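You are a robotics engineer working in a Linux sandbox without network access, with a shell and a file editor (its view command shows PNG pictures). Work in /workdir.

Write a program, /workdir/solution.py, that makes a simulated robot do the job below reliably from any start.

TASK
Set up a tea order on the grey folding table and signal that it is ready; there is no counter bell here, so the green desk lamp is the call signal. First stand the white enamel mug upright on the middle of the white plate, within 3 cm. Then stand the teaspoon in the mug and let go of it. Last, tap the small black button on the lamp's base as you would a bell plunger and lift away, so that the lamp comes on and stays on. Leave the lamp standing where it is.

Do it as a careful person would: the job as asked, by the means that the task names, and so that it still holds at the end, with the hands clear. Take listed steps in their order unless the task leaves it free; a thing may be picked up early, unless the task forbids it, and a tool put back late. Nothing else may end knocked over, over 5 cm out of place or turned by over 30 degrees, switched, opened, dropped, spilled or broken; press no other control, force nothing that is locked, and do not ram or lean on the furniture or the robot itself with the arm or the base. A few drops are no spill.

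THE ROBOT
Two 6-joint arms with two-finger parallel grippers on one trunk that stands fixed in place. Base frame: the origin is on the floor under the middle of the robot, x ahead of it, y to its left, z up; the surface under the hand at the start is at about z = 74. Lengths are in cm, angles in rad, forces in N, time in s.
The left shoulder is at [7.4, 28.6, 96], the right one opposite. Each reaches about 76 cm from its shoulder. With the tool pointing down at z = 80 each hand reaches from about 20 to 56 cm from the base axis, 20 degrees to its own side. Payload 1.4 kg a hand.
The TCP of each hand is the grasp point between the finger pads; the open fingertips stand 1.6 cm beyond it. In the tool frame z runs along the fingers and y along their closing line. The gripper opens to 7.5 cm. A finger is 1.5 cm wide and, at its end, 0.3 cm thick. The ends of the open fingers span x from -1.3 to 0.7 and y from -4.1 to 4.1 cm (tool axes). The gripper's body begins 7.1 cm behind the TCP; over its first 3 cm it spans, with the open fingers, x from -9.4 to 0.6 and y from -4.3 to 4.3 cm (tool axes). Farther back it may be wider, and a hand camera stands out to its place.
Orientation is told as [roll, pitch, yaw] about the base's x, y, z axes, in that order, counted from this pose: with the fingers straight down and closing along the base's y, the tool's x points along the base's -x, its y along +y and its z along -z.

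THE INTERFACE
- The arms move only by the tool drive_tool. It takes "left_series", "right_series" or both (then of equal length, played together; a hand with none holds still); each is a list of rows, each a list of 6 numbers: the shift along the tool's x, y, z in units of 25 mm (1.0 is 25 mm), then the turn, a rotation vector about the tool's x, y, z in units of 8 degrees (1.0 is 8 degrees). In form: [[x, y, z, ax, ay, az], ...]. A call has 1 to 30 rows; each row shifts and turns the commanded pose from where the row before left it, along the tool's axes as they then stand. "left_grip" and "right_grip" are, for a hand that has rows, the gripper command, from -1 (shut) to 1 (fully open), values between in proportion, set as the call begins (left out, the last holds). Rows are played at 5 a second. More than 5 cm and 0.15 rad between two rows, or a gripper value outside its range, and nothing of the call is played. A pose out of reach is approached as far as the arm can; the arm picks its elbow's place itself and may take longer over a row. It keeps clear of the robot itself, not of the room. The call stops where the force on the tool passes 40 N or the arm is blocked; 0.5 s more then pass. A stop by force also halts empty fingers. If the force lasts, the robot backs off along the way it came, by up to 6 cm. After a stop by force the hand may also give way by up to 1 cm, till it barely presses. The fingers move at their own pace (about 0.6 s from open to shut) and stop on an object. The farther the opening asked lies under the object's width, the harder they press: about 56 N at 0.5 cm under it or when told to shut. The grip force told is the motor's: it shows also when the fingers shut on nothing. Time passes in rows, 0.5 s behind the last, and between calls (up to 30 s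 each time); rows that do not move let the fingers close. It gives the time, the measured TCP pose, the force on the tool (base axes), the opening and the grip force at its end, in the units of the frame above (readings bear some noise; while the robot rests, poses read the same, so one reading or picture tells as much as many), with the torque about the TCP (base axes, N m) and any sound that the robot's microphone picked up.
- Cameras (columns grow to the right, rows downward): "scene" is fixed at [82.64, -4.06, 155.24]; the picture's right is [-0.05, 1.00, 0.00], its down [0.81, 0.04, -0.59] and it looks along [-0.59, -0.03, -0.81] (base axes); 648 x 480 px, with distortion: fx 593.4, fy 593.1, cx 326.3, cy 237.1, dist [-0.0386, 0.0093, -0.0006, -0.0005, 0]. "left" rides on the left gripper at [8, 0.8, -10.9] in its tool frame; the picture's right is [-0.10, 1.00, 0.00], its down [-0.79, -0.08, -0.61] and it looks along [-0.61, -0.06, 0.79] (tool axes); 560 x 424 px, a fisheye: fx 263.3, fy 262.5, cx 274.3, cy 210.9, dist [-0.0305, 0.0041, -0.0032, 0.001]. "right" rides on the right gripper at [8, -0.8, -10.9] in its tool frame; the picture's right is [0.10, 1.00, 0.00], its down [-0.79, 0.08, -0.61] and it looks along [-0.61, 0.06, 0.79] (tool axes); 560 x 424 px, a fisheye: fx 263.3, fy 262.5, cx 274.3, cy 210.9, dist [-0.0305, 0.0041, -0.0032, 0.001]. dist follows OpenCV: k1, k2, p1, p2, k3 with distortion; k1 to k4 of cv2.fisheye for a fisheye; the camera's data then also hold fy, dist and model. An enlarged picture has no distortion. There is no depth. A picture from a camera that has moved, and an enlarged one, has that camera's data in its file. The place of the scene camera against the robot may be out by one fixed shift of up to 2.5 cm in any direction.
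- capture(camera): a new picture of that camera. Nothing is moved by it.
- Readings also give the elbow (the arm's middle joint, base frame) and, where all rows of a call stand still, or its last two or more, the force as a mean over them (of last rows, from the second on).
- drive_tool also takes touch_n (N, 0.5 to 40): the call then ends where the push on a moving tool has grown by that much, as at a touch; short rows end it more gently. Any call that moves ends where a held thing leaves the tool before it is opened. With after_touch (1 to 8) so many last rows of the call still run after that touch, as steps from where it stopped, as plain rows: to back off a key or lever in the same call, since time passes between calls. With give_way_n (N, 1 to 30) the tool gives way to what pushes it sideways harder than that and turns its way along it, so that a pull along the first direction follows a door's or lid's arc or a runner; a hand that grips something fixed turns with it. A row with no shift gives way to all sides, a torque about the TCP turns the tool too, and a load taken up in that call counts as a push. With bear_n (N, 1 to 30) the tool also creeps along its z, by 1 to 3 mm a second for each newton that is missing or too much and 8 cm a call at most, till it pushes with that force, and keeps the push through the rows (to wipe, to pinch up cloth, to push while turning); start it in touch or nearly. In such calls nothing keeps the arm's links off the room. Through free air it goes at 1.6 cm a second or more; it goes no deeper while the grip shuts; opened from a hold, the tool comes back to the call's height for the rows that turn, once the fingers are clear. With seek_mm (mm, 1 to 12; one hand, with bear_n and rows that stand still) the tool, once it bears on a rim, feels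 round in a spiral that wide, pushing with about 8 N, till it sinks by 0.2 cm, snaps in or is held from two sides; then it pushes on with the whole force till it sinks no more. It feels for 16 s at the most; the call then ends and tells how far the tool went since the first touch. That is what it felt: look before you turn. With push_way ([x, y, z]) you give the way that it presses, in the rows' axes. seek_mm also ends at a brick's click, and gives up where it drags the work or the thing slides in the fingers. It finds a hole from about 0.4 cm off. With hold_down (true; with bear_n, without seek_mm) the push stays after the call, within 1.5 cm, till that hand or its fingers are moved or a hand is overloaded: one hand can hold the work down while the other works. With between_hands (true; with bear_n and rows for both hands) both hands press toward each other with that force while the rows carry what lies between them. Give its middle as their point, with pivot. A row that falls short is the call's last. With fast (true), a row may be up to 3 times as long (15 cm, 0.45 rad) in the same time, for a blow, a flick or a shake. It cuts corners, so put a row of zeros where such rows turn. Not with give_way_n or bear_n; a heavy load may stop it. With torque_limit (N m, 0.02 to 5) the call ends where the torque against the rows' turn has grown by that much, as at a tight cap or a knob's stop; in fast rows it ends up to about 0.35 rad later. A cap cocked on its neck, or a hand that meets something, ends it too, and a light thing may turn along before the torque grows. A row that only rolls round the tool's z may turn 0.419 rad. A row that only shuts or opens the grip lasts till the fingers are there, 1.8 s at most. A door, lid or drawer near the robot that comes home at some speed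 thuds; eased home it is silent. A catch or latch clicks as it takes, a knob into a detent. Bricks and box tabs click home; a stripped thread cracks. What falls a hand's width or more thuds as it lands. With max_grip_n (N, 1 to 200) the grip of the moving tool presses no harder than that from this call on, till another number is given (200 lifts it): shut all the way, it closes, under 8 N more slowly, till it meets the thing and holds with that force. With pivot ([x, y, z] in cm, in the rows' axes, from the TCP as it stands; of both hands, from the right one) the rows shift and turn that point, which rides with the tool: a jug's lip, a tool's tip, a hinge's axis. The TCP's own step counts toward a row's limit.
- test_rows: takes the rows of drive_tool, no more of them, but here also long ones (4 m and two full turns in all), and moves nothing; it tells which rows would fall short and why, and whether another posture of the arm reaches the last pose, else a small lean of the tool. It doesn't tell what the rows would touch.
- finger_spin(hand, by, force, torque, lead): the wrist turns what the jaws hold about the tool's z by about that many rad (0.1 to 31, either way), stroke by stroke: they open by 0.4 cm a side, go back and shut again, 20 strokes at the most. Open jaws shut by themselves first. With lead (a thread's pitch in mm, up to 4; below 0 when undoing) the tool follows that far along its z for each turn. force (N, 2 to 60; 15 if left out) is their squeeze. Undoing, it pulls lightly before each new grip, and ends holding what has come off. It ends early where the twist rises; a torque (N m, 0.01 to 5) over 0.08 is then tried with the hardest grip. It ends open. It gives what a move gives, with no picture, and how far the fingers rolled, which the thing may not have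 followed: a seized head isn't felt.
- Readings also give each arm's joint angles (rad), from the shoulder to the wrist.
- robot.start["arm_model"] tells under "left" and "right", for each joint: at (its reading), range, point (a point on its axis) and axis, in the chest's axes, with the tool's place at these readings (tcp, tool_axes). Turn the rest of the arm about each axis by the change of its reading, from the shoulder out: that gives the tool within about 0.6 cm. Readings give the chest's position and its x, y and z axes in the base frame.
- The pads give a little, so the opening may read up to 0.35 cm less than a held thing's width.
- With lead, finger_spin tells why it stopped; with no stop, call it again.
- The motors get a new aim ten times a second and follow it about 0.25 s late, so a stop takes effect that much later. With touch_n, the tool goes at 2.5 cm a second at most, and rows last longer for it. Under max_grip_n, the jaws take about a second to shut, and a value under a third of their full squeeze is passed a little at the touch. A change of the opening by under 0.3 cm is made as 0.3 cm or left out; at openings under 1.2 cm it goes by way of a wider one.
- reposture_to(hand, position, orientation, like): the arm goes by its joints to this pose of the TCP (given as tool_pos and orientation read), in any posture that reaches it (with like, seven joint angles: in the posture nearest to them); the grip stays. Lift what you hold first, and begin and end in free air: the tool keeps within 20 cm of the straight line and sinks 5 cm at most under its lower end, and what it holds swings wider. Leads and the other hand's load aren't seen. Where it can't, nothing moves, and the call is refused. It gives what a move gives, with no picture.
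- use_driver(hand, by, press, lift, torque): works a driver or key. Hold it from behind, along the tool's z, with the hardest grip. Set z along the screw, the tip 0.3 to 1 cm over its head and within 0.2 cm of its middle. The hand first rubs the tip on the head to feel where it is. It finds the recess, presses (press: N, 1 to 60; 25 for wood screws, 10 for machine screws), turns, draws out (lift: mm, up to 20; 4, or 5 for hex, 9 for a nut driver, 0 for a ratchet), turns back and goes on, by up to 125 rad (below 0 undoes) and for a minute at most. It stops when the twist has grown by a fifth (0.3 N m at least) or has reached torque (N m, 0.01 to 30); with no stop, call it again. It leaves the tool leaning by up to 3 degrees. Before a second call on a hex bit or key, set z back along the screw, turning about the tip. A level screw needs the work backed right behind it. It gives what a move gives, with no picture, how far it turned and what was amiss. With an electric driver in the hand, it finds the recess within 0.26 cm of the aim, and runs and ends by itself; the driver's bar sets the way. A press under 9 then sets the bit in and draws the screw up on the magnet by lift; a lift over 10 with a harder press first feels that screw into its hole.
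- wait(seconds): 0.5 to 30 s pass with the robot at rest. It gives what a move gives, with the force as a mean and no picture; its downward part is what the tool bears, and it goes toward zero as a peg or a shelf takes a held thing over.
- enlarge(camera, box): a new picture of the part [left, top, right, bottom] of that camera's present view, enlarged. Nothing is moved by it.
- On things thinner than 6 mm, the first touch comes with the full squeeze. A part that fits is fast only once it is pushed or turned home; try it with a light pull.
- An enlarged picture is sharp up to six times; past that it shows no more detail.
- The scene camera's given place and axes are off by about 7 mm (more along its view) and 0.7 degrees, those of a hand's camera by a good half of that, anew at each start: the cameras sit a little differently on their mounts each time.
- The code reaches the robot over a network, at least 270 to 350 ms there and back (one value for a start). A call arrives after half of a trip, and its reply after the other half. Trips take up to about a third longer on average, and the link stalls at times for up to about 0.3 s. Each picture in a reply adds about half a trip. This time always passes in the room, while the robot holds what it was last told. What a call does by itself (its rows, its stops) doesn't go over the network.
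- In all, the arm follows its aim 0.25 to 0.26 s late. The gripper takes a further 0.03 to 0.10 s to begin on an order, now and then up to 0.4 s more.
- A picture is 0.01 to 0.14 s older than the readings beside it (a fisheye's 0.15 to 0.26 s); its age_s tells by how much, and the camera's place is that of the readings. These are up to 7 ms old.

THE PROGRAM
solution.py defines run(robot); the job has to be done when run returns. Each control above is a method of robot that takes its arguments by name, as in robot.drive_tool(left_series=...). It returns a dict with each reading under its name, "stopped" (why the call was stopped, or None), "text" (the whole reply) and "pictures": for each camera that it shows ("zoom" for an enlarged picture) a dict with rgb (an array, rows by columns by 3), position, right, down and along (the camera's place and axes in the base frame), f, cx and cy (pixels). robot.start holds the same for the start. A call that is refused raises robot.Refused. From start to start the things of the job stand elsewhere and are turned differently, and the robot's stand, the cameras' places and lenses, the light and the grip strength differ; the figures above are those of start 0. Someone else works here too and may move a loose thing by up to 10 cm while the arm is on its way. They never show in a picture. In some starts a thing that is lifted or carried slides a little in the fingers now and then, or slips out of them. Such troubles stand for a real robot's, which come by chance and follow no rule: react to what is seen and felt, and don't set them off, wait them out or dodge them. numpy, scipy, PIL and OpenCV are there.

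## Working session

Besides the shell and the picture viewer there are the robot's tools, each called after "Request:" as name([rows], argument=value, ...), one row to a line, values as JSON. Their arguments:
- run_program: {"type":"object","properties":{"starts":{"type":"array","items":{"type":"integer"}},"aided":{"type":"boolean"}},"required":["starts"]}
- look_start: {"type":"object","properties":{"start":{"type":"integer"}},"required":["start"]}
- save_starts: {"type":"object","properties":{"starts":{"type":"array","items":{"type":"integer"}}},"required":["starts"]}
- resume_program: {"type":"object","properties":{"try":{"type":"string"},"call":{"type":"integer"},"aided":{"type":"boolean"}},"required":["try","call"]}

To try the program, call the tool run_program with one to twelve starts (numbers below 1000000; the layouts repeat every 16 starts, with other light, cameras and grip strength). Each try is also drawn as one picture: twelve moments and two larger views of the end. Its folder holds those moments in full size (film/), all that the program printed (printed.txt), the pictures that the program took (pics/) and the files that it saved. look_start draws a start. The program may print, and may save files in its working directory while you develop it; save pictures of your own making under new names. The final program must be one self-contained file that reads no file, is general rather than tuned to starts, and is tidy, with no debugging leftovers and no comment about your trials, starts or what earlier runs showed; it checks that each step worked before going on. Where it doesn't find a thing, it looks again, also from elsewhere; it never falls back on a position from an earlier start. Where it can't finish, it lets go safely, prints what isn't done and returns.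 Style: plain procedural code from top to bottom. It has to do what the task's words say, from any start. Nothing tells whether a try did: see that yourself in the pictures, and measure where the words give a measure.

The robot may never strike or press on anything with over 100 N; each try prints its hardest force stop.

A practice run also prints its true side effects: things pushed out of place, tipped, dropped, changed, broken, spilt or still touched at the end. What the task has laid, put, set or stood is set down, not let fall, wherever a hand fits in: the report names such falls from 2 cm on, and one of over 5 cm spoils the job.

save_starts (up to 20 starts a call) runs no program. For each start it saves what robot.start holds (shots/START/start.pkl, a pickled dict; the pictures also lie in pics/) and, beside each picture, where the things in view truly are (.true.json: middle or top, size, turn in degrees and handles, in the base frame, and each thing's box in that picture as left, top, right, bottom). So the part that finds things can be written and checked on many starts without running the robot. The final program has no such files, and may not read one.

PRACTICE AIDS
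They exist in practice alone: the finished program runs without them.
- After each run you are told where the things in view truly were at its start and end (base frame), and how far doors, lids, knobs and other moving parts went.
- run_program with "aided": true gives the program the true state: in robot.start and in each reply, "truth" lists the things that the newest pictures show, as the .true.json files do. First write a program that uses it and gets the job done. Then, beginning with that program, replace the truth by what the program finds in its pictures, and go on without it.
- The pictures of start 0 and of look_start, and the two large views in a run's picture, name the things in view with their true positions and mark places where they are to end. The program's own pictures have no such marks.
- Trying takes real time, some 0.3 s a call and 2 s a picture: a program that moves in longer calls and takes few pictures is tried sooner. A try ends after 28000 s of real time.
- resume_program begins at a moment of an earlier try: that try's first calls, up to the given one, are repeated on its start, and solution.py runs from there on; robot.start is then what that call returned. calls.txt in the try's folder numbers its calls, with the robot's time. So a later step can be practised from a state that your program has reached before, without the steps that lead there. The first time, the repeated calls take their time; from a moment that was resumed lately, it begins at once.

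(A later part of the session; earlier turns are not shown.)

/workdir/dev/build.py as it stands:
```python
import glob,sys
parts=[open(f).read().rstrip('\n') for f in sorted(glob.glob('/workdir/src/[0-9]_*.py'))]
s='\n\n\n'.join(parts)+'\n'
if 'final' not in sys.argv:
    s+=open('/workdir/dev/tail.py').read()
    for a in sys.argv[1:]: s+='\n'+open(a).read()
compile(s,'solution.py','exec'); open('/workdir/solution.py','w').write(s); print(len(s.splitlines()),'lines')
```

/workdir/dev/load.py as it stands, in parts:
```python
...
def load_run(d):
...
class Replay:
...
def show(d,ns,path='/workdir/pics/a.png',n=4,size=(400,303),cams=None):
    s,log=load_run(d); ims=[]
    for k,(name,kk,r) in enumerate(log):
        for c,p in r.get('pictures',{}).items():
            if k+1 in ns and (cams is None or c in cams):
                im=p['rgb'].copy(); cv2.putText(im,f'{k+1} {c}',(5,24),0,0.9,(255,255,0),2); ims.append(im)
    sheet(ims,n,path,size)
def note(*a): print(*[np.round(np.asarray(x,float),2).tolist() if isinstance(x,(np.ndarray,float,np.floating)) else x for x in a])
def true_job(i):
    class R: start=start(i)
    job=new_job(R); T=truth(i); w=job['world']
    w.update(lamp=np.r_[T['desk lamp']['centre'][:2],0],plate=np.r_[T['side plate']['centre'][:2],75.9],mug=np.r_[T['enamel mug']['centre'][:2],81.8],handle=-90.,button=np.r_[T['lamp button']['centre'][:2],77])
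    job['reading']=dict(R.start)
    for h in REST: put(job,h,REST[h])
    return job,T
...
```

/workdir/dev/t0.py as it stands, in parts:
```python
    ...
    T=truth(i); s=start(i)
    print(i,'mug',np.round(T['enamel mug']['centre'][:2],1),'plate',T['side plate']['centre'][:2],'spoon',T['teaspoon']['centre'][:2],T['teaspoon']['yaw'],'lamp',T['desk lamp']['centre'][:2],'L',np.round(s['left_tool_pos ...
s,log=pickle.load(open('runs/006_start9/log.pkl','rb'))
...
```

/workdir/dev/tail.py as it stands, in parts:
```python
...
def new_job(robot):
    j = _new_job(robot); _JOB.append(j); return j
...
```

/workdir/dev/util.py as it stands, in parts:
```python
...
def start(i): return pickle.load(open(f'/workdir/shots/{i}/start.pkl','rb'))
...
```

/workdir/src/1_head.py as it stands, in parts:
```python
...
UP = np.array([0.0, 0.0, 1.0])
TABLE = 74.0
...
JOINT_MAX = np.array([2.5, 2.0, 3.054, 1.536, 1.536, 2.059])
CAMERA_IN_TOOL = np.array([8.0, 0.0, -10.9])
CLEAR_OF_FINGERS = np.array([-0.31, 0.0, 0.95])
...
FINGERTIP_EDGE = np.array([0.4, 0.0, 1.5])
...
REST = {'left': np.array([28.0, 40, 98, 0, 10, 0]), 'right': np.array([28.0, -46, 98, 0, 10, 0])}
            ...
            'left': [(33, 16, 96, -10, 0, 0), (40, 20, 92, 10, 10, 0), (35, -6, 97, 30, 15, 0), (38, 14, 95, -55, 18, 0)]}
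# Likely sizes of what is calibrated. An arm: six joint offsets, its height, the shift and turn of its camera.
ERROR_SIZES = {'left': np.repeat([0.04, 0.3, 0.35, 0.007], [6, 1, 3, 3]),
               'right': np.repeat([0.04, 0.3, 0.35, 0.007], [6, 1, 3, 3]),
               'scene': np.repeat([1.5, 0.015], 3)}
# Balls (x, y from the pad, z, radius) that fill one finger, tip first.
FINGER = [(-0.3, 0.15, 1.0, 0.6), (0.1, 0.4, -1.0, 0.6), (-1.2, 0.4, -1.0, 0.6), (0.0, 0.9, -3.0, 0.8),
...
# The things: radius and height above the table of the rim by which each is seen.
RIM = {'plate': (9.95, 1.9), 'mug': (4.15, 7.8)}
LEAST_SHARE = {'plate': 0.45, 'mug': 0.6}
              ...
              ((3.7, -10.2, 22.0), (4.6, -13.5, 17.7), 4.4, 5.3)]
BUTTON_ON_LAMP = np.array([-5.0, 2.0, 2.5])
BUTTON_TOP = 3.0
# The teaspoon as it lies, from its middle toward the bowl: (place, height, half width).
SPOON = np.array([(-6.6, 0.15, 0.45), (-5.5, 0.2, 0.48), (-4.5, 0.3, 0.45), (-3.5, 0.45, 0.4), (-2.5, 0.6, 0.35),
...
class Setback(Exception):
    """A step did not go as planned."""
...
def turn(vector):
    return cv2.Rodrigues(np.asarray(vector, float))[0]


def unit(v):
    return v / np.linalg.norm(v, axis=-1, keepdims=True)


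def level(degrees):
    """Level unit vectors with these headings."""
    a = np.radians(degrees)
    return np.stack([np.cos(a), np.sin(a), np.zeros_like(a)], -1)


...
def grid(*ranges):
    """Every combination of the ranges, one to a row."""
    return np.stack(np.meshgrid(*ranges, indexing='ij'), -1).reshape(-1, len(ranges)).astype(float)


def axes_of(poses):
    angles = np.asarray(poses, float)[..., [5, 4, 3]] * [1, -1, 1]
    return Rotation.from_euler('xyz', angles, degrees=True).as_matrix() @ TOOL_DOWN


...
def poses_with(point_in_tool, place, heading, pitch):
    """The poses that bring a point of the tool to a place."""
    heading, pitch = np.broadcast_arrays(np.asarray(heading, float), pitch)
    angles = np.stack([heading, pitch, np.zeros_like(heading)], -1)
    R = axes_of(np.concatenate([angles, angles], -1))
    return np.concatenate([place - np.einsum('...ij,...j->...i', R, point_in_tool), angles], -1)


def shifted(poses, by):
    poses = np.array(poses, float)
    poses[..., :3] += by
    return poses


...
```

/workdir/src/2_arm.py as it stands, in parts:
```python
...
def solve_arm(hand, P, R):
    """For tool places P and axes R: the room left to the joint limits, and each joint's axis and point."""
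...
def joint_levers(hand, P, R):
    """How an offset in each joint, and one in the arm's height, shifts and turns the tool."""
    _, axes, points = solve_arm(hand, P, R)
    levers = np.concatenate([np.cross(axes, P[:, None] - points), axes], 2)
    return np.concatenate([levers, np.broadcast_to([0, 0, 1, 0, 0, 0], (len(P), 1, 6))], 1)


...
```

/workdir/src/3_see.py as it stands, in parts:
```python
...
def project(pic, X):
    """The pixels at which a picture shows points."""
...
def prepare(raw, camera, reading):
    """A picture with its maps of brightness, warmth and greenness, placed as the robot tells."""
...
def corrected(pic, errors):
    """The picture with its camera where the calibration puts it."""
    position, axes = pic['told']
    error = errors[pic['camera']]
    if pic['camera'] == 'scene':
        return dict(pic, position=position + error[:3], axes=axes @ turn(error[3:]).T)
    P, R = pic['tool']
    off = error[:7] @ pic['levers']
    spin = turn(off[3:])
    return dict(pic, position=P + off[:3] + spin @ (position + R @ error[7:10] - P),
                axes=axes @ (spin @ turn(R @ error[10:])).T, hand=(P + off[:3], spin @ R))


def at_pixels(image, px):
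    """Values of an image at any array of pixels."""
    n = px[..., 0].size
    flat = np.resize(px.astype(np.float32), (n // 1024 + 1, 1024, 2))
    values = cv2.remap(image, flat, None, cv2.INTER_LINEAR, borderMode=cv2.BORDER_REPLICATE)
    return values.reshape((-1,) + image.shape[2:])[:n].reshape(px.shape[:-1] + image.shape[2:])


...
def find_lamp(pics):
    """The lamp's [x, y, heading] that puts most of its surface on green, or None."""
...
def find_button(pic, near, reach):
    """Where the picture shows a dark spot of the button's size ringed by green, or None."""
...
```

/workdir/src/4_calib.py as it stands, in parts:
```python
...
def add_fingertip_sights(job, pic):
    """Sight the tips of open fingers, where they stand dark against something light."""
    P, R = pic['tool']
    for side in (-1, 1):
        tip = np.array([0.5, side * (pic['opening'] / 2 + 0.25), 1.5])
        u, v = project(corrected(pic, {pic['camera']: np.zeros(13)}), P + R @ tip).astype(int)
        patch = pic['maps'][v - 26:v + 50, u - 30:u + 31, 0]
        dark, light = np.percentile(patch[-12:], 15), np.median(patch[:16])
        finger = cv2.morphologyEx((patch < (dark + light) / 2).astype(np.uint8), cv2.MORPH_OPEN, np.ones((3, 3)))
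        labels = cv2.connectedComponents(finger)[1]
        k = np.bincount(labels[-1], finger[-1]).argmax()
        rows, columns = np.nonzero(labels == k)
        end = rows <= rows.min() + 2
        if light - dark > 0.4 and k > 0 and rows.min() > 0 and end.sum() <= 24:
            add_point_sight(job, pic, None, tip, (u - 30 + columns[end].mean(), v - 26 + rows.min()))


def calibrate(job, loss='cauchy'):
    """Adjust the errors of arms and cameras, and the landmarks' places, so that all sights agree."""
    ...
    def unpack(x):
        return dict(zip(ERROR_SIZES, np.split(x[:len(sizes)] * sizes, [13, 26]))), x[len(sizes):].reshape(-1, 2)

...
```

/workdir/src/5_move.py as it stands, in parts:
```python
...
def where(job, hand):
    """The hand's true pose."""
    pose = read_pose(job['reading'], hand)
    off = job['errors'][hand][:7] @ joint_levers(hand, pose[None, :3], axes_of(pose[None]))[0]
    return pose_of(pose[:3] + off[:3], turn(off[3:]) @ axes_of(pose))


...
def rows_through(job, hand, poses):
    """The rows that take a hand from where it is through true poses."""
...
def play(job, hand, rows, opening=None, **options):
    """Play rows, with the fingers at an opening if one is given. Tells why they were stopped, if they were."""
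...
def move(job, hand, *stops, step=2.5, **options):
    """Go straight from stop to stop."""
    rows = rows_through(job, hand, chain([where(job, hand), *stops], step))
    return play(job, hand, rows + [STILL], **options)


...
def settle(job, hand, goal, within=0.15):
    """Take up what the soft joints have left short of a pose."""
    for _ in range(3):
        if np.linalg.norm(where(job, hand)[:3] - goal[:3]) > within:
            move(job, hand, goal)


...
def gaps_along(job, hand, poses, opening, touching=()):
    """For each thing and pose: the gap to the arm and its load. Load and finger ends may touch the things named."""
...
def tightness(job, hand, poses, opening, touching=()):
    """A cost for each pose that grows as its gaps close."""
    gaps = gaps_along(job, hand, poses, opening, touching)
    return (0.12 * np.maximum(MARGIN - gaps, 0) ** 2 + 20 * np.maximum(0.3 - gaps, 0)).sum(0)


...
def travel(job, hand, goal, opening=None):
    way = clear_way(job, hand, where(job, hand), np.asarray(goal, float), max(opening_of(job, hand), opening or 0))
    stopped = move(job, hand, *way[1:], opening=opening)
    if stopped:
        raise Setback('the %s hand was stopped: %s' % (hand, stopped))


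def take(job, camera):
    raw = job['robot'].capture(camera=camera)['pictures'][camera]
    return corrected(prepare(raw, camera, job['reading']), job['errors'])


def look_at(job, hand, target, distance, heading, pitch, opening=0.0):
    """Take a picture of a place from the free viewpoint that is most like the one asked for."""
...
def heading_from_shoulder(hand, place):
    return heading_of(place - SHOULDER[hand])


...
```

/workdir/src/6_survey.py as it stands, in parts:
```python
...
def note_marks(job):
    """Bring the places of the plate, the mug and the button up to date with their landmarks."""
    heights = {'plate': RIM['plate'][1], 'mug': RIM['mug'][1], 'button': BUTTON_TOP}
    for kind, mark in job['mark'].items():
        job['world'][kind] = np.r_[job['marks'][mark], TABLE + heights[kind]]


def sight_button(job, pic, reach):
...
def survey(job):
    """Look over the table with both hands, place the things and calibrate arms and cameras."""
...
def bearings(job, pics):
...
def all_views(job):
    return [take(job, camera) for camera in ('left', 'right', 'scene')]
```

View /workdir/pics/a.png

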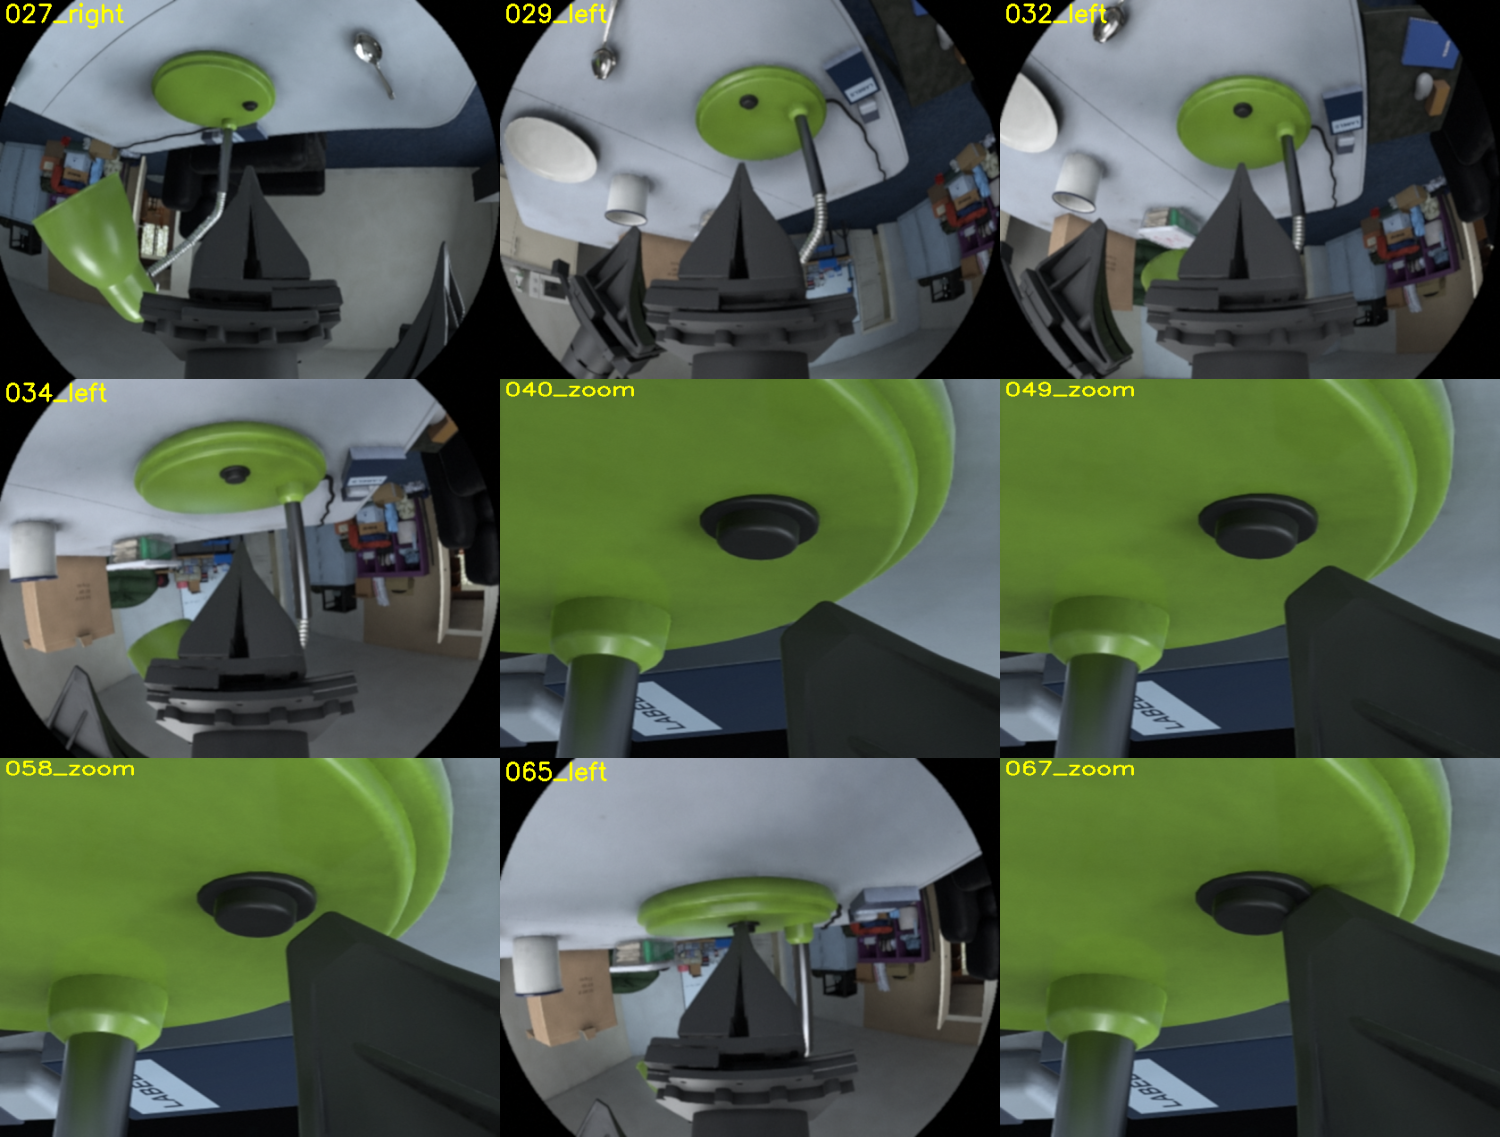

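```bash
cd /workdir && python3 - <<'E'
import re
def sub(f,a,b,n=1):
    s=open(f).read(); assert a in s,(f,a); open(f,'w').write(s.replace(a,b))
sub('src/1_head.py',"""# Likely sizes of what is calibrated. An arm: six joint offsets, its height, the shift and turn of its camera.
ERROR_SIZES = {'left': np.repeat([0.04, 0.3, 0.35, 0.007], [6, 1, 3, 3]),
               'right': np.repeat([0.04, 0.3, 0.35, 0.007], [6, 1, 3, 3]),
               'scene': np.repeat([1.5, 0.015], 3)}
""","""# Likely sizes of what is calibrated. For an arm: six joint offsets, the sag of two wrist joints, its height,
# and the shift and turn of its camera. For the scene camera: its shift and turn.
ARM_ERROR_SIZES = np.repeat([0.04, 0.001, 0.0025, 0.3, 0.35, 0.007], [6, 1, 1, 1, 3, 3])
ERROR_SIZES = {'left': ARM_ERROR_SIZES, 'right': ARM_ERROR_SIZES, 'scene': np.repeat([1.5, 0.015], 3)}
""")
sub('src/1_head.py',"CAMERA_IN_TOOL =","HAND_WEIGHT_AT = np.array([-3.3, 0.0, -11.0])\nCAMERA_IN_TOOL =")
sub('src/1_head.py',"RIM = {'plate': (9.95, 1.9), 'mug': (4.15, 7.8)}","RIM = {'plate': (10.0, 1.9), 'mug': (4.25, 7.75)}")
sub('src/1_head.py',"np.array([-5.0, 2.0, 2.5])","np.array([-5.0, 2.0, 2.3])")
sub('src/2_arm.py','''    """How an offset in each joint, and one in the arm's height, shifts and turns the tool."""
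    _, axes, points = solve_arm(hand, P, R)
    levers = np.concatenate([np.cross(axes, P[:, None] - points), axes], 2)
    return np.concatenate([levers, np.broadcast_to([0, 0, 1, 0, 0, 0], (len(P), 1, 6))], 1)
''','''    """How an offset in each joint, the wrist's sag under the hand and the arm's height shift and turn the tool."""
    _, axes, points = solve_arm(hand, P, R)
    levers = np.concatenate([np.cross(axes, P[:, None] - points), axes], 2)
    weight = np.cross((P + R @ HAND_WEIGHT_AT)[:, None] - points, -UP)
    sag = levers * (weight * axes).sum(2, keepdims=True)
    return np.concatenate([levers, sag[:, 3:5], np.broadcast_to([0, 0, 1, 0, 0, 0], (len(P), 1, 6))], 1)
''')
sub('src/3_see.py',"error[:7] @","error[:9] @"); sub('src/3_see.py',"error[7:10]","error[9:12]"); sub('src/3_see.py',"error[10:]","error[12:]")
sub('src/5_move.py',"[hand][:7]","[hand][:9]")
sub('src/4_calib.py',"np.zeros(13)","0 * ARM_ERROR_SIZES"); sub('src/4_calib.py',"[13, 26]","[15, 30]")
E
cat > dev/t7.py <<'E'
from load import *
out=[]
for i in range(20):
    s=start(i)
    for h in REST:
        job={'sights':[]}; pic=prepare(s['pictures'][h],h,s); add_fingertip_sights(job,pic)
        for p,m,pts,px,ac in job['sights']:
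            P,R=p['tool']; f=least_squares(lambda x:project(p,P+R@np.r_[x,1.6])-px[0],pts[0,:2]).x
            out.append((h=='left',np.sign(pts[0,1]),f[0],abs(f[1])-p['opening']/2))
out=np.array(out)
for h in (0,1):
    for s in (-1,1):
        o=out[(out[:,0]==h)&(out[:,1]==s)]; print(h,s,len(o),o[:,2:].mean(0).round(2),o[:,2:].std(0).round(2))
E
python3 dev/t7.py; cat runs/011_start9/pics/040_zoom.json
```

```text
0 -1 20 [0.41 0.19] [0.24 0.25]
0 1 20 [0.38 0.21] [0.22 0.27]
1 -1 20 [0.64 0.29] [0.35 0.34]
1 1 14 [0.67 0.28] [0.4  0.24]
{"position": [46.78, -6.25, 93.54], "right": [-0.8998, 0.4313, -0.0672], "down": [0.031, 0.2168, 0.9757], "along": [0.4354, 0.8758, -0.2084], "f": 1837.1, "cx": 251.2, "cy": 899.4, "age_s": 0.189}
```

```bash
cd /workdir && cat > dev/t8.py <<'E'
from load import *
s,log=load_run('011')
R=Replay('011'); job=new_job(R)
def pics_of(ks):
    out=[]; last=s
    for k,(n,kk,r) in enumerate(log):
        if 'left_tool_pos' in r: last=r
        for c,p in r.get('pictures',{}).items():
            if k+1 in ks: out.append(prepare(p,kk['camera'],last))
    return out
idx=[k+1 for k,(n,kk,r) in enumerate(log) if n=='capture']; print(idx,[k+1 for k,(n,kk,r) in enumerate(log) if n=='enlarge'])
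pics=[prepare(raw,c,s) for c,raw in s['pictures'].items()]+pics_of(idx[:9])
job['world']['lamp']=find_lamp(pics[:3]); bearings(job,pics)
def rep():
    last=[r for n,kk,r in log[:54] if 'left_tool_pos' in r][-1]; job['reading']=last
    p=where(job,'left'); tip=p[:3]+axes_of(p)@[0.5,0,1.6]; note('button',job['world']['button'],'edge',tip,'diff',tip-job['world']['button'],job['errors']['left']/ARM_ERROR_SIZES)
rep()
for p in pics_of(idx[9:12]): print(sight_button(job,corrected(p,job['errors']),3))
calibrate(job); note_marks(job); rep()
for p in pics_of(idx[12:13]): print(sight_button(job,corrected(p,job['errors']),3))
calibrate(job); note_marks(job); rep()
E
python3 dev/t8.py
```

```text
[3, 5, 7, 9, 11, 13, 15, 17, 19, 21, 23, 25, 27, 30, 31, 34, 36, 38, 39, 42, 44, 46, 47, 50, 52, 54, 55, 58, 59, 60, 61] [32, 40, 48, 56, 62]
button [59.66, 16.67, 77.0] edge [59.4, 16.81, 75.7] diff [-0.25, 0.14, -1.3] [-0.25, 0.07, -0.37, -0.95, -0.39, 0.9, 0.7, 1.25, -0.21, 0.42, 0.34, 0.4, -0.19, -1.45, -0.04]
True
True
True
button [59.78, 16.63, 77.0] edge [59.38, 16.78, 75.67] diff [-0.4, 0.14, -1.33] [-0.27, 0.16, -0.39, -1.02, -0.36, 0.84, 0.84, 0.88, 0.12, 0.47, 0.34, 0.34, -0.16, -1.49, 0.02]
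True
button [59.81, 16.6, 77.0] edge [59.45, 16.8, 75.73] diff [-0.36, 0.2, -1.27] [-0.26, 0.15, -0.4, -1.02, -0.37, 0.88, 0.61, 1.05, 0.16, 0.37, 0.38, 0.42, -0.05, -1.35, 0.06]
```

```bash
cd /workdir && cat >> dev/t8.py <<'E'
ims=[]
for p in pics_of([27,30,36,44,54,58]):
    p=corrected(p,job['errors']); k=[kk for kk in [27,30,36,44,54,58]][len(ims)]
    rgb=list(log[k-1][2]['pictures'].values())[0]['rgb']
    B=job['world']['button']; ring=B+1.0*level(np.arange(0,360,30))-0.75*UP; cap=B+0.65*level(np.arange(0,360,45))
    P,R=p['hand']; tip=P+np.array([[0.5,0.25,1.6],[0.5,-0.25,1.6],[-0.4,0,1.6]])@R.T
    c=project(p,B).astype(int); x0,y0=c[0]-40,c[1]-30
    im=cv2.resize(rgb[y0:y0+80,x0:x0+80],None,fx=6,fy=6,interpolation=cv2.INTER_CUBIC)
    for X,col in ((ring,(255,0,0)),(cap,(255,255,0)),(tip,(0,255,255))):
        for u in project(p,X): cv2.circle(im,tuple(((u-[x0,y0]+0.5)*6).astype(int)),2,col,-1)
    ims.append(im)
sheet(ims,3,'pics/a.png',(480,480))
E
python3 dev/t8.py >/dev/null
```

```text
Traceback (most recent call last):
  File "/workdir/dev/t8.py", line 27, in <module>
    P,R=p['hand']; tip=P+np.array([[0.5,0.25,1.6],[0.5,-0.25,1.6],[-0.4,0,1.6]])@R.T
        ~^^^^^^^^
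KeyError: 'hand'
```

View /workdir/pics/a.png

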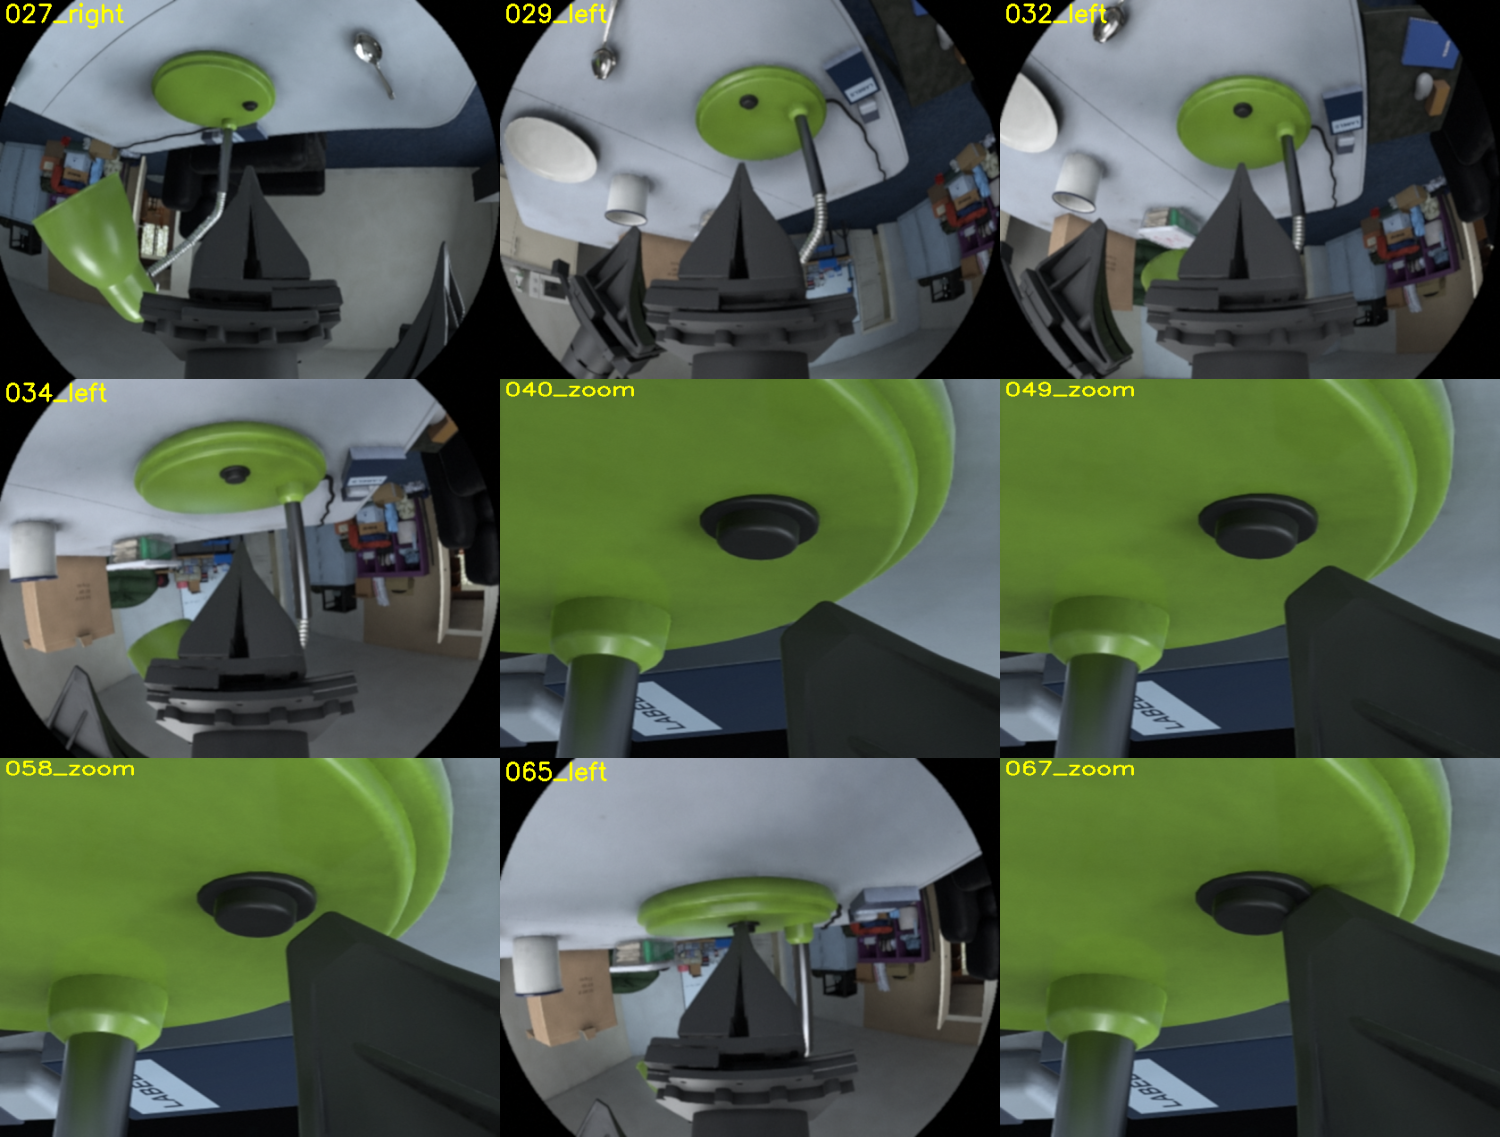

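```bash
cd /workdir && sed -i 's/\[27,30,36,44,54,58\]/[27,34,38,44,54,58]/g' dev/t8.py && python3 dev/t8.py >/dev/null && echo ok
```

```text
ok
```

View /workdir/pics/a.png

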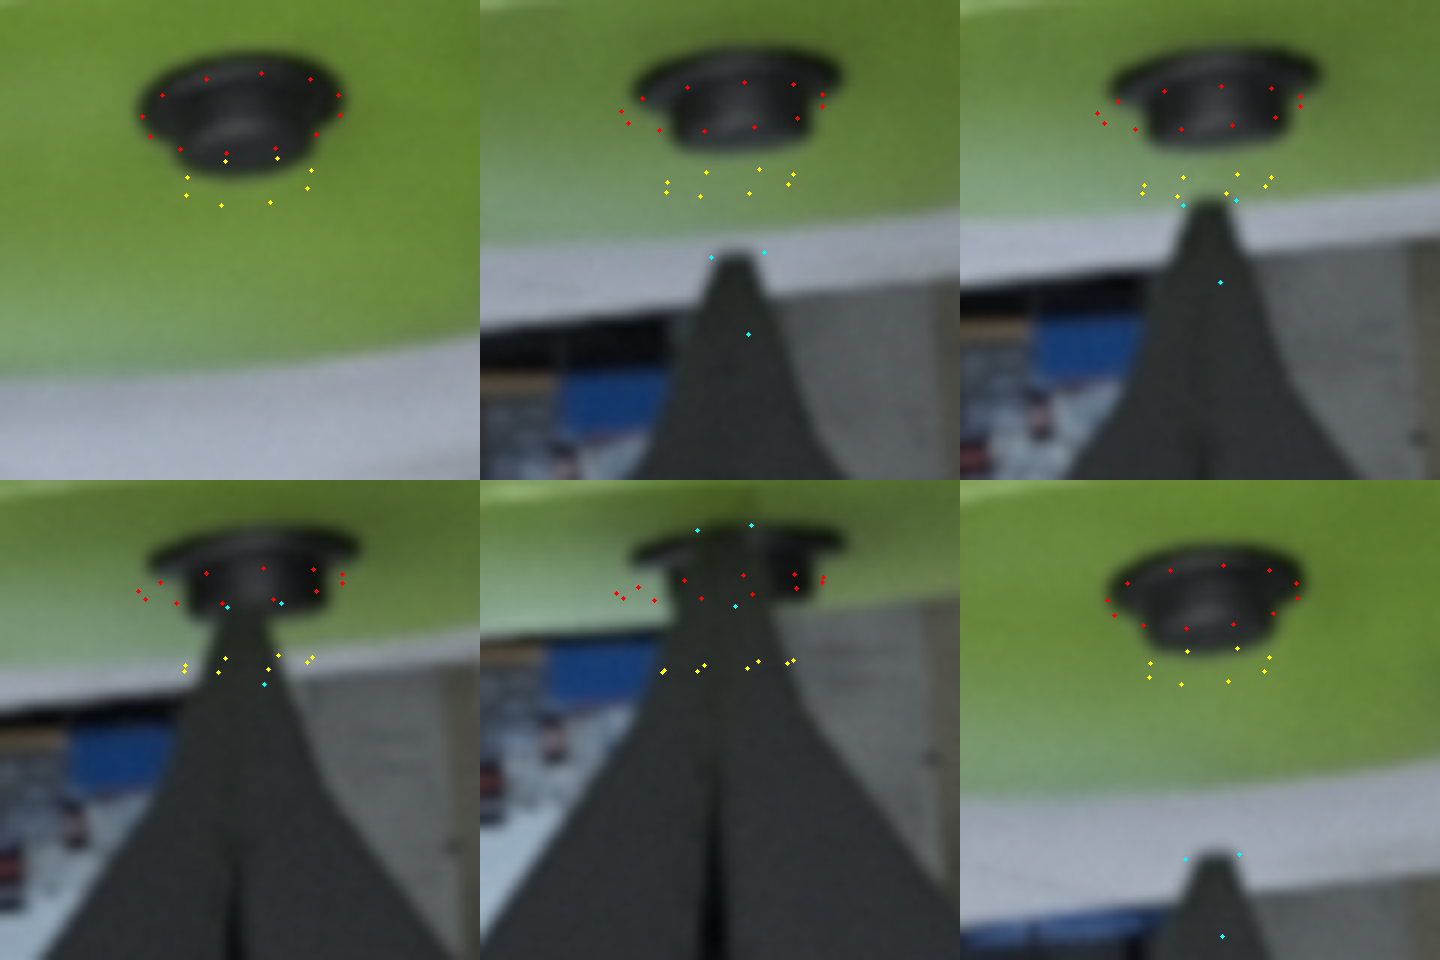

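```bash
cd /workdir && python3 - <<'E'
import sys; sys.path.insert(0,'dev')
from load import *
for run,a,b in (('012',24,60),):
    s,log=load_run(run)
    for k,(n,kk,r) in enumerate(log):
        if a<=k and n=='drive_tool' and 'left_series' in kk and len(kk['left_series'])<3: print(k+1,r['left_tool_pos'],r['left_contact_force'],round(r['t'],1))
E
cat runs/010_start9/notes.txt 2>/dev/null | tail -12;  tail -12 runs/010_start9/calls.txt | cut -c1-250
```

```text
25 [45.25, 27.56, 76.27] [0.1, -0.3, 1.1] 53.3
26 [45.34, 27.62, 76.07] [-1.0, 0.8, 2.0] 54.3
27 [45.37, 27.56, 75.78] [-0.8, -0.7, 1.5] 55.3
28 [45.37, 27.59, 75.6] [-0.8, 0.4, 3.2] 56.3
29 [45.37, 27.59, 75.59] [-1.3, 0.7, 3.8] 57.3
30 [45.37, 27.61, 75.61] [-2.8, 0.1, 2.5] 58.3
34 [44.57, 27.65, 79.62] [-0.7, 0.3, -1.8] 61.9
36 [45.61, 27.69, 77.69] [-2.2, -0.5, 1.8] 64.4
37 [45.56, 27.73, 77.36] [3.6, -0.3, -0.1] 65.4
38 [45.59, 27.61, 77.19] [3.4, -0.3, 0.8] 66.6
39 [45.58, 27.68, 76.87] [1.1, -0.5, 1.1] 67.6
40 [45.57, 27.68, 76.55] [-0.7, -0.9, 1.1] 68.6
41 [45.55, 27.63, 76.26] [-0.1, 0.0, 2.0] 69.6
42 [45.52, 27.74, 75.81] [1.8, -0.2, 0.1] 70.7
43 [45.56, 27.62, 75.6] [3.0, 0.4, 0.9] 71.8
44 [45.56, 27.71, 75.58] [-1.2, 0.1, 3.1] 72.8
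45 [45.56, 27.69, 75.59] [0.5, -0.3, 2.7] 73.9
49 [44.78, 27.74, 79.68] [2.2, 0.0, -2.8] 77.4
51 [45.38, 27.65, 77.74] [-0.4, 0.1, 1.5] 79.8
52 [45.36, 27.59, 77.37] [-3.4, -0.3, 2.5] 80.8
53 [45.34, 27.62, 77.08] [-4.9, 1.0, 2.5] 81.8
54 [45.38, 27.64, 76.74] [-0.6, -0.4, 1.9] 82.8
55 [45.39, 27.69, 76.44] [-0.6, -0.5, 1.7] 83.8
56 [45.45, 27.67, 76.11] [0.8, 0.2, 1.7] 84.8
57 [45.46, 27.67, 75.81] [-0.6, 0.5, 2.0] 85.9
58 [45.41, 27.68, 75.57] [-1.1, 0.3, 3.6] 86.9
59 [45.41, 27.69, 75.57] [-1.8, -0.4, 3.4] 88.0
60 [45.42, 27.72, 75.6] [-1.9, -0.3, 1.3] 89.0
66 [45.67, 27.63, 80.12] [-2.6, -0.8, 0.6] 95.1
67 [45.73, 27.66, 79.93] [-4.3, 0.0, 2.2] 96.1
68 [45.73, 27.67, 79.7] [3.8, -0.1, 1.4] 97.1
69 [45.61, 27.62, 79.25] [-5.5, -0.7, 1.6] 98.1
70 [45.71, 27.57, 79.11] [5.8, -1.7, -0.4] 99.1
71 [45.67, 27.62, 78.83] [-2.6, 0.5, 1.3] 100.2
72 [45.7, 27.63, 78.49] [-1.1, 0.7, 0.8] 101.3
73 [45.65, 27.57, 78.11] [-9.8, -0.6, 1.0] 102.4
74 [45.64, 27.64, 77.83] [-3.6, 0.2, 1.3] 103.4
75 [45.72, 27.64, 77.68] [-1.5, -1.0, 2.0] 104.4
76 [45.63, 27.65, 77.34] [-2.1, -0.1, 0.8] 105.4
81 [45.03, 27.72, 77.12] [0.0, 0.4, 2.0] 111.4
82 [44.97, 27.72, 76.87] [0.7, -0.9, 3.1] 112.5
83 [44.97, 27.65, 76.56] [0.1, 0.8, 3.3] 113.5
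84 [44.87, 27.66, 76.21] [0.4, 0.8, 1.1] 114.5
85 [44.94, 27.73, 75.88] [-3.1, 0.1, 3.7] 115.5
86 [44.91, 27.67, 75.62] [0.0, 0.7, 1.2] 116.5
87 [44.92, 27.66, 75.4] [1.4, 0.6, 1.4] 117.5
88 [44.94, 27.7, 75.06] [0.4, 0.0, 3.3] 118.6
89 [44.89, 27.66, 74.99] [-2.1, 0.9, 4.5] 119.6
90 [44.91, 27.67, 75.02] [0.0, 0.8, 0.1] 120.6
96 [43.88, 27.81, 75.76] [0.4, 0.4, 3.8] 127.5
97 [43.89, 27.77, 75.39] [-0.9, 0.9, 3.4] 128.5
98 [43.86, 27.77, 75.16] [-0.6, 0.5, 1.8] 129.6
99 [43.74, 27.77, 74.76] [-0.3, 1.2, 3.6] 130.6
100 [43.78, 27.76, 74.48] [-0.5, 0.5, 2.1] 131.8
101 [43.79, 27.7, 74.25] [-1.4, 1.1, 3.4] 132.8
102 [43.83, 27.72, 74.23] [-3.6, 1.1, 7.8] 133.8
103 [43.83, 27.73, 74.23] [-2.8, 0.6, 4.2] 134.8
107 [43.65, 27.7, 78.67] [0.4, 0.1, -2.5] 138.3
109 [44.12, 27.66, 75.93] [0.8, 0.8, 3.3] 140.8
110 [44.12, 27.63, 75.61] [-0.1, 0.4, 4.3] 141.8
111 [44.03, 27.68, 75.27] [-0.1, 0.7, 1.6] 142.8
112 [44.05, 27.66, 75.06] [0.0, 0.8, 2.5] 143.8
113 [44.04, 27.68, 74.73] [0.5, 0.7, 2.1] 144.9
114 [44.02, 27.69, 74.4] [-1.4, 0.0, 2.1] 145.8
115 [44.01, 27.67, 74.23] [-1.1, -0.9, 5.0] 146.9
116 [44.09, 27.72, 74.24] [-2.4, 0.2, 7.9] 147.9
117 [44.1, 27.64, 74.26] [-1.3, 0.3, 1.5] 148.9
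121 [43.39, 27.67, 78.45] [0.0, -0.1, -2.4] 153.2
123 [43.93, 27.54, 75.76] [-0.8, -0.2, 2.1] 155.6
124 [43.9, 27.52, 75.46] [-2.7, 0.4, 4.7] 156.6
125 [43.91, 27.61, 75.18] [-1.1, -0.3, 2.2] 157.6
126 [43.84, 27.59, 74.83] [-0.4, -1.2, 2.8] 158.6
127 [43.84, 27.63, 74.53] [-0.5, -0.6, 1.5] 159.6
128 [43.83, 27.6, 74.27] [-2.8, 0.3, 3.9] 160.6
129 [43.92, 27.65, 74.26] [-3.4, -0.6, 6.9] 161.6
130 [43.92, 27.65, 74.26] [-1.8, -0.4, 2.6] 162.6
106 176.4 s drive_tool
107 177.6 s drive_tool
108 177.9 s capture
109 178.4 s capture
110 178.9 s capture
111 182.6 s drive_tool
112 183.9 s drive_tool
113 184.2 s capture
114 184.7 s capture
115 185.2 s capture
116 189.8 s drive_tool
117 194.4 s drive_tool
```

```bash
cd /workdir && cat > src/9_lamp.py <<'E'
# ---------------------------------------------------------------- step 3: the button

def choose_tap(job, hand):
    """The pose in which the shut fingertips rest on the button."""
    button = job['world']['button']
    turned, pitch = grid(np.arange(-90, 91, 10), np.arange(10, 56, 5)).T
    poses = poses_with(FINGERTIP_EDGE, button, heading_from_shoulder(hand, button) + turned, pitch)
    cost = np.abs(turned) / 60 + np.abs(pitch - 15) / 12
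    for p in (poses, shifted(poses, HOVER * UP)):
        cost += tightness(job, hand, p, 0.0, touching=('foot', 'table'))
    return poses[cost.argmin()]


def measure_button(job, hand):
    """The top of the button as the hand close by sees it; the width of its collar tells how far away it is."""
    pic = take(job, hand)
    spot = find_button(pic, job['world']['button'] + (BUTTON_ON_LAMP[2] - BUTTON_TOP) * UP, 3.5)
    if spot is None:
        raise Setback('the button is not where it was')
    u, v = np.clip(project(pic, spot), 45, np.array(pic['maps'].shape[1::-1]) - 45).astype(int).tolist()
    raw = job['robot'].enlarge(camera=hand, box=[u - 44, v - 33, u + 44, v + 33])['pictures']['zoom']
    zoom = corrected(prepare(raw, hand, job['reading']), job['errors'])
    ray = spot - zoom['position']
    across, steps = unit(np.cross(ray, UP)), np.linspace(-1.7, 1.7, 341)
    X = spot + steps[:, None, None] * unit(np.cross(across, ray)) + steps[:, None] * across
    green = at_pixels(zoom['maps'], project(zoom, X))[..., 2]
    labels = cv2.connectedComponents((green < 0.6 * np.percentile(green, 70)).astype(np.uint8))[1]
    widths = (labels == labels[170, 170]).sum(1)
    widest = (widths > 0.97 * widths.max())[:, None] & (labels == labels[170, 170])
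    farther = COLLAR_WIDTH / (0.01 * widths.max())
    note('collar', spot, X[widest].mean(0), widths.max(), np.linalg.norm(ray))
    if abs(farther - 1) > 0.15:
        return np.r_[spot[:2], TABLE + BUTTON_TOP]
    return zoom['position'] + farther * (X[widest].mean(0) - zoom['position']) + CAP_HEIGHT * UP


def tap_button(job, hand, beyond, force):
    """Tap the button once from above, aiming some way beyond its middle."""
    tap, seen = choose_tap(job, hand), job['world']['button']
    travel(job, hand, shifted(tap, (HOVER + 1.0) * UP), 0.0)
    move(job, hand, shifted(tap, HOVER * UP))
    tap = shifted(tap, measure_button(job, hand) - seen + beyond * level(tap[3]))
    move(job, hand, shifted(tap, 1.8 * UP))
    settle(job, hand, shifted(tap, 1.0 * UP), 0.12)
    note('hover', tap, where(job, hand), tap[:3] + axes_of(tap) @ FINGERTIP_EDGE - seen)
    job.get('dbg', lambda: 0)()
    heights = np.r_[np.linspace(0.6, -2.0, 7), 0.0, 2.0]
    play(job, hand, rows_through(job, hand, shifted(np.tile(tap, (9, 1)), heights[:, None] * UP)),
         touch_n=force, after_touch=2)
    note('tapped', where(job, hand), job['reading']['text'][-200:])
    move(job, hand, shifted(tap, HOVER * UP))


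def switch_lamp_on(job):
    world, hand = job['world'], 'left'
    sight_button(job, look_at(job, hand, world['button'], 20, heading_from_shoulder(hand, world['button']), 15), 3.0)
    calibrate(job)
    note_marks(job)
    all_views(job)
    tap_button(job, hand, 0.0, 10)
    all_views(job)
    for hand in REST:
        travel(job, hand, REST[hand])
    all_views(job)
E
python3 - <<'E'
def sub(f,a,b,n=1):
    s=open(f).read(); assert a in s,(f,a); open(f,'w').write(s.replace(a,b))
sub('/workdir/src/1_head.py',"BUTTON_TOP = 3.0\n","BUTTON_TOP = 2.8\nCOLLAR_WIDTH = 2.2\nCAP_HEIGHT = 0.55\nHOVER = 3.0\n")
E
cat > dev/p_tap.py <<'E'
def _probe(robot):
    job = new_job(robot); survey(job); world = job['world']
    look_at(job, 'right', world['button'], 30, 75, 30)
    def zoom():
        p = take(job, 'right'); u, v = project(p, world['button']); robot.enlarge(camera='right', box=[int(u-35), int(v-20), int(u+35), int(v+35)])
    job['dbg'] = zoom
    switch_lamp_on(job)
E
python3 dev/build.py dev/p_tap.py; python3 - <<'E'
import sys; sys.path.insert(0,'/workdir/dev')
from load import *
for i in (0,1,2,3,4):
    job,T=true_job(i); t=choose_tap(job,'left'); note(i,t[3:],gaps_along(job,'left',t[None],0,('foot','table'))[:,0])
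E
```

```text
1332 lines
0 [-20.16, 45.0, 0.0] [4.34, 20.8, 24.04, 24.54, 32.12, 5.08, 1.65, 47.37, 44.23]
1 [-9.08, 45.0, 0.0] [4.34, 20.06, 9.36, 21.36, 28.85, 5.03, 1.83, 50.74, 39.08]
2 [-16.38, 45.0, 0.0] [4.34, 15.48, 13.08, 20.88, 28.41, 5.07, 1.73, 48.51, 31.85]
3 [-14.76, 45.0, 0.0] [4.34, 20.37, 19.27, 20.77, 27.8, 5.06, 1.75, 49.06, 41.14]
4 [-13.43, 45.0, 0.0] [4.34, 23.5, 20.32, 33.09, 40.58, 5.05, 1.77, 49.89, 47.0]
```

Request:
run_program(starts=[9], aided=true)

```text
start 9: the program ran to its end; ended at 81 s after 46 calls; force stops 0; side effects: none; picture: runs/013_start9/film.png
truly, at the start (base frame, cm): enamel mug middle [58.1, -15.7, 78.0], turned -90.0 degrees; side plate middle [39.7, -11.1, 75.0], turned 97.0 degrees; teaspoon middle [41.9, 15.6, 74.7], turned -72.0 degrees; lamp button middle [59.2, 17.3, 76.6], slid to -0.0 (shut 0.0, open 0.3); lamp gooseneck middle [65.7, 13.2, 96.7], turned to -0.0 degrees (shut -70.0, open 70.0); lamp neck middle [64.5, 18.7, 91.3], turned to 0.2 degrees (shut -35.0, open 30.0); lamp shade middle [67.7, 6.4, 97.9], turned to 0.0 degrees (shut -50.0, open 40.0)
truly, at the end (base frame, cm): enamel mug middle [58.1, -15.7, 78.0], turned -90.0 degrees; side plate middle [39.7, -11.1, 75.0], turned 97.0 degrees; teaspoon middle [41.9, 15.6, 74.7], turned -72.0 degrees; lamp button middle [59.2, 17.3, 76.6], slid to -0.0 (shut 0.0, open 0.3); lamp neck middle [64.5, 18.7, 91.3], turned to 0.3 degrees (shut -35.0, open 30.0)
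truly, parts that move: lamp button slides from 0 (shut) to 3 (open) mm: -0 at the start, -0 to -0 on the way, -0 at the end; lamp gooseneck turns from -70 (shut) to 70 (open) degrees: -0 at the start, -0 to -0 on the way, -0 at the end; lamp neck turns from -35 (shut) to 30 (open) degrees: 0.2 at the start, 0.2 to 0.3 on the way, 0.3 at the end; lamp shade turns from -50 (shut) to 40 (open) degrees: 0 at the start, 0 to 0.1 on the way, 0.1 at the end
```

```bash
cd /workdir && cat runs/013_start9/notes.txt runs/013_start9/printed.txt; python3 - <<'E'
import sys; sys.path.insert(0,'dev')
from load import *
show('013',range(26,47),n=4,size=(380,288))
E
```

```text
[30] collar [59.43, 16.72, 76.3] [59.41, 16.77, 76.21] 203 15.31
[34] hover [59.68, 16.62, 77.56, -13.97, 50.0, 0.0] [59.82, 16.53, 78.7, -14.1, 50.27, 0.01] [0.79, -0.23, -0.51]
[37] tapped [59.48, 16.69, 77.99, -13.97, 49.08, 0.03] [24.69, -17.19, 112.39]
left joints allow a turn about the tool's z of: [2.094, -1.92]
chest position: [0.02, -0.01, 95.99]
chest axes: [[1.0, 0.0, 0.0], [0.0, 1.0, 0.0], [0.0, 0.0, 1.0]]
heard: click
[46] world {'lamp': [64.1, 15.0, 4.2], 'plate': [40.0, -11.5, 75.9], 'mug': [58.4, -14.9, 81.8], 'button': [59.8, 16.6, 76.8]}
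[46] left [-0.22, 0.15, -0.45, -0.91, -0.38, 0.93, 0.73, 1.17, -0.12, 0.49, 0.35, 0.32, -0.06, -1.5, 0.04]
[46] right [-0.25, 0.06, -0.01, -0.29, -0.03, 0.09, 0.65, 0.14, 0.4, 1.61, -0.71, 0.18, -0.17, -1.65, 0.11]
[46] scene [0.94, -0.25, -1.23, -0.69, 0.43, -0.76]
```

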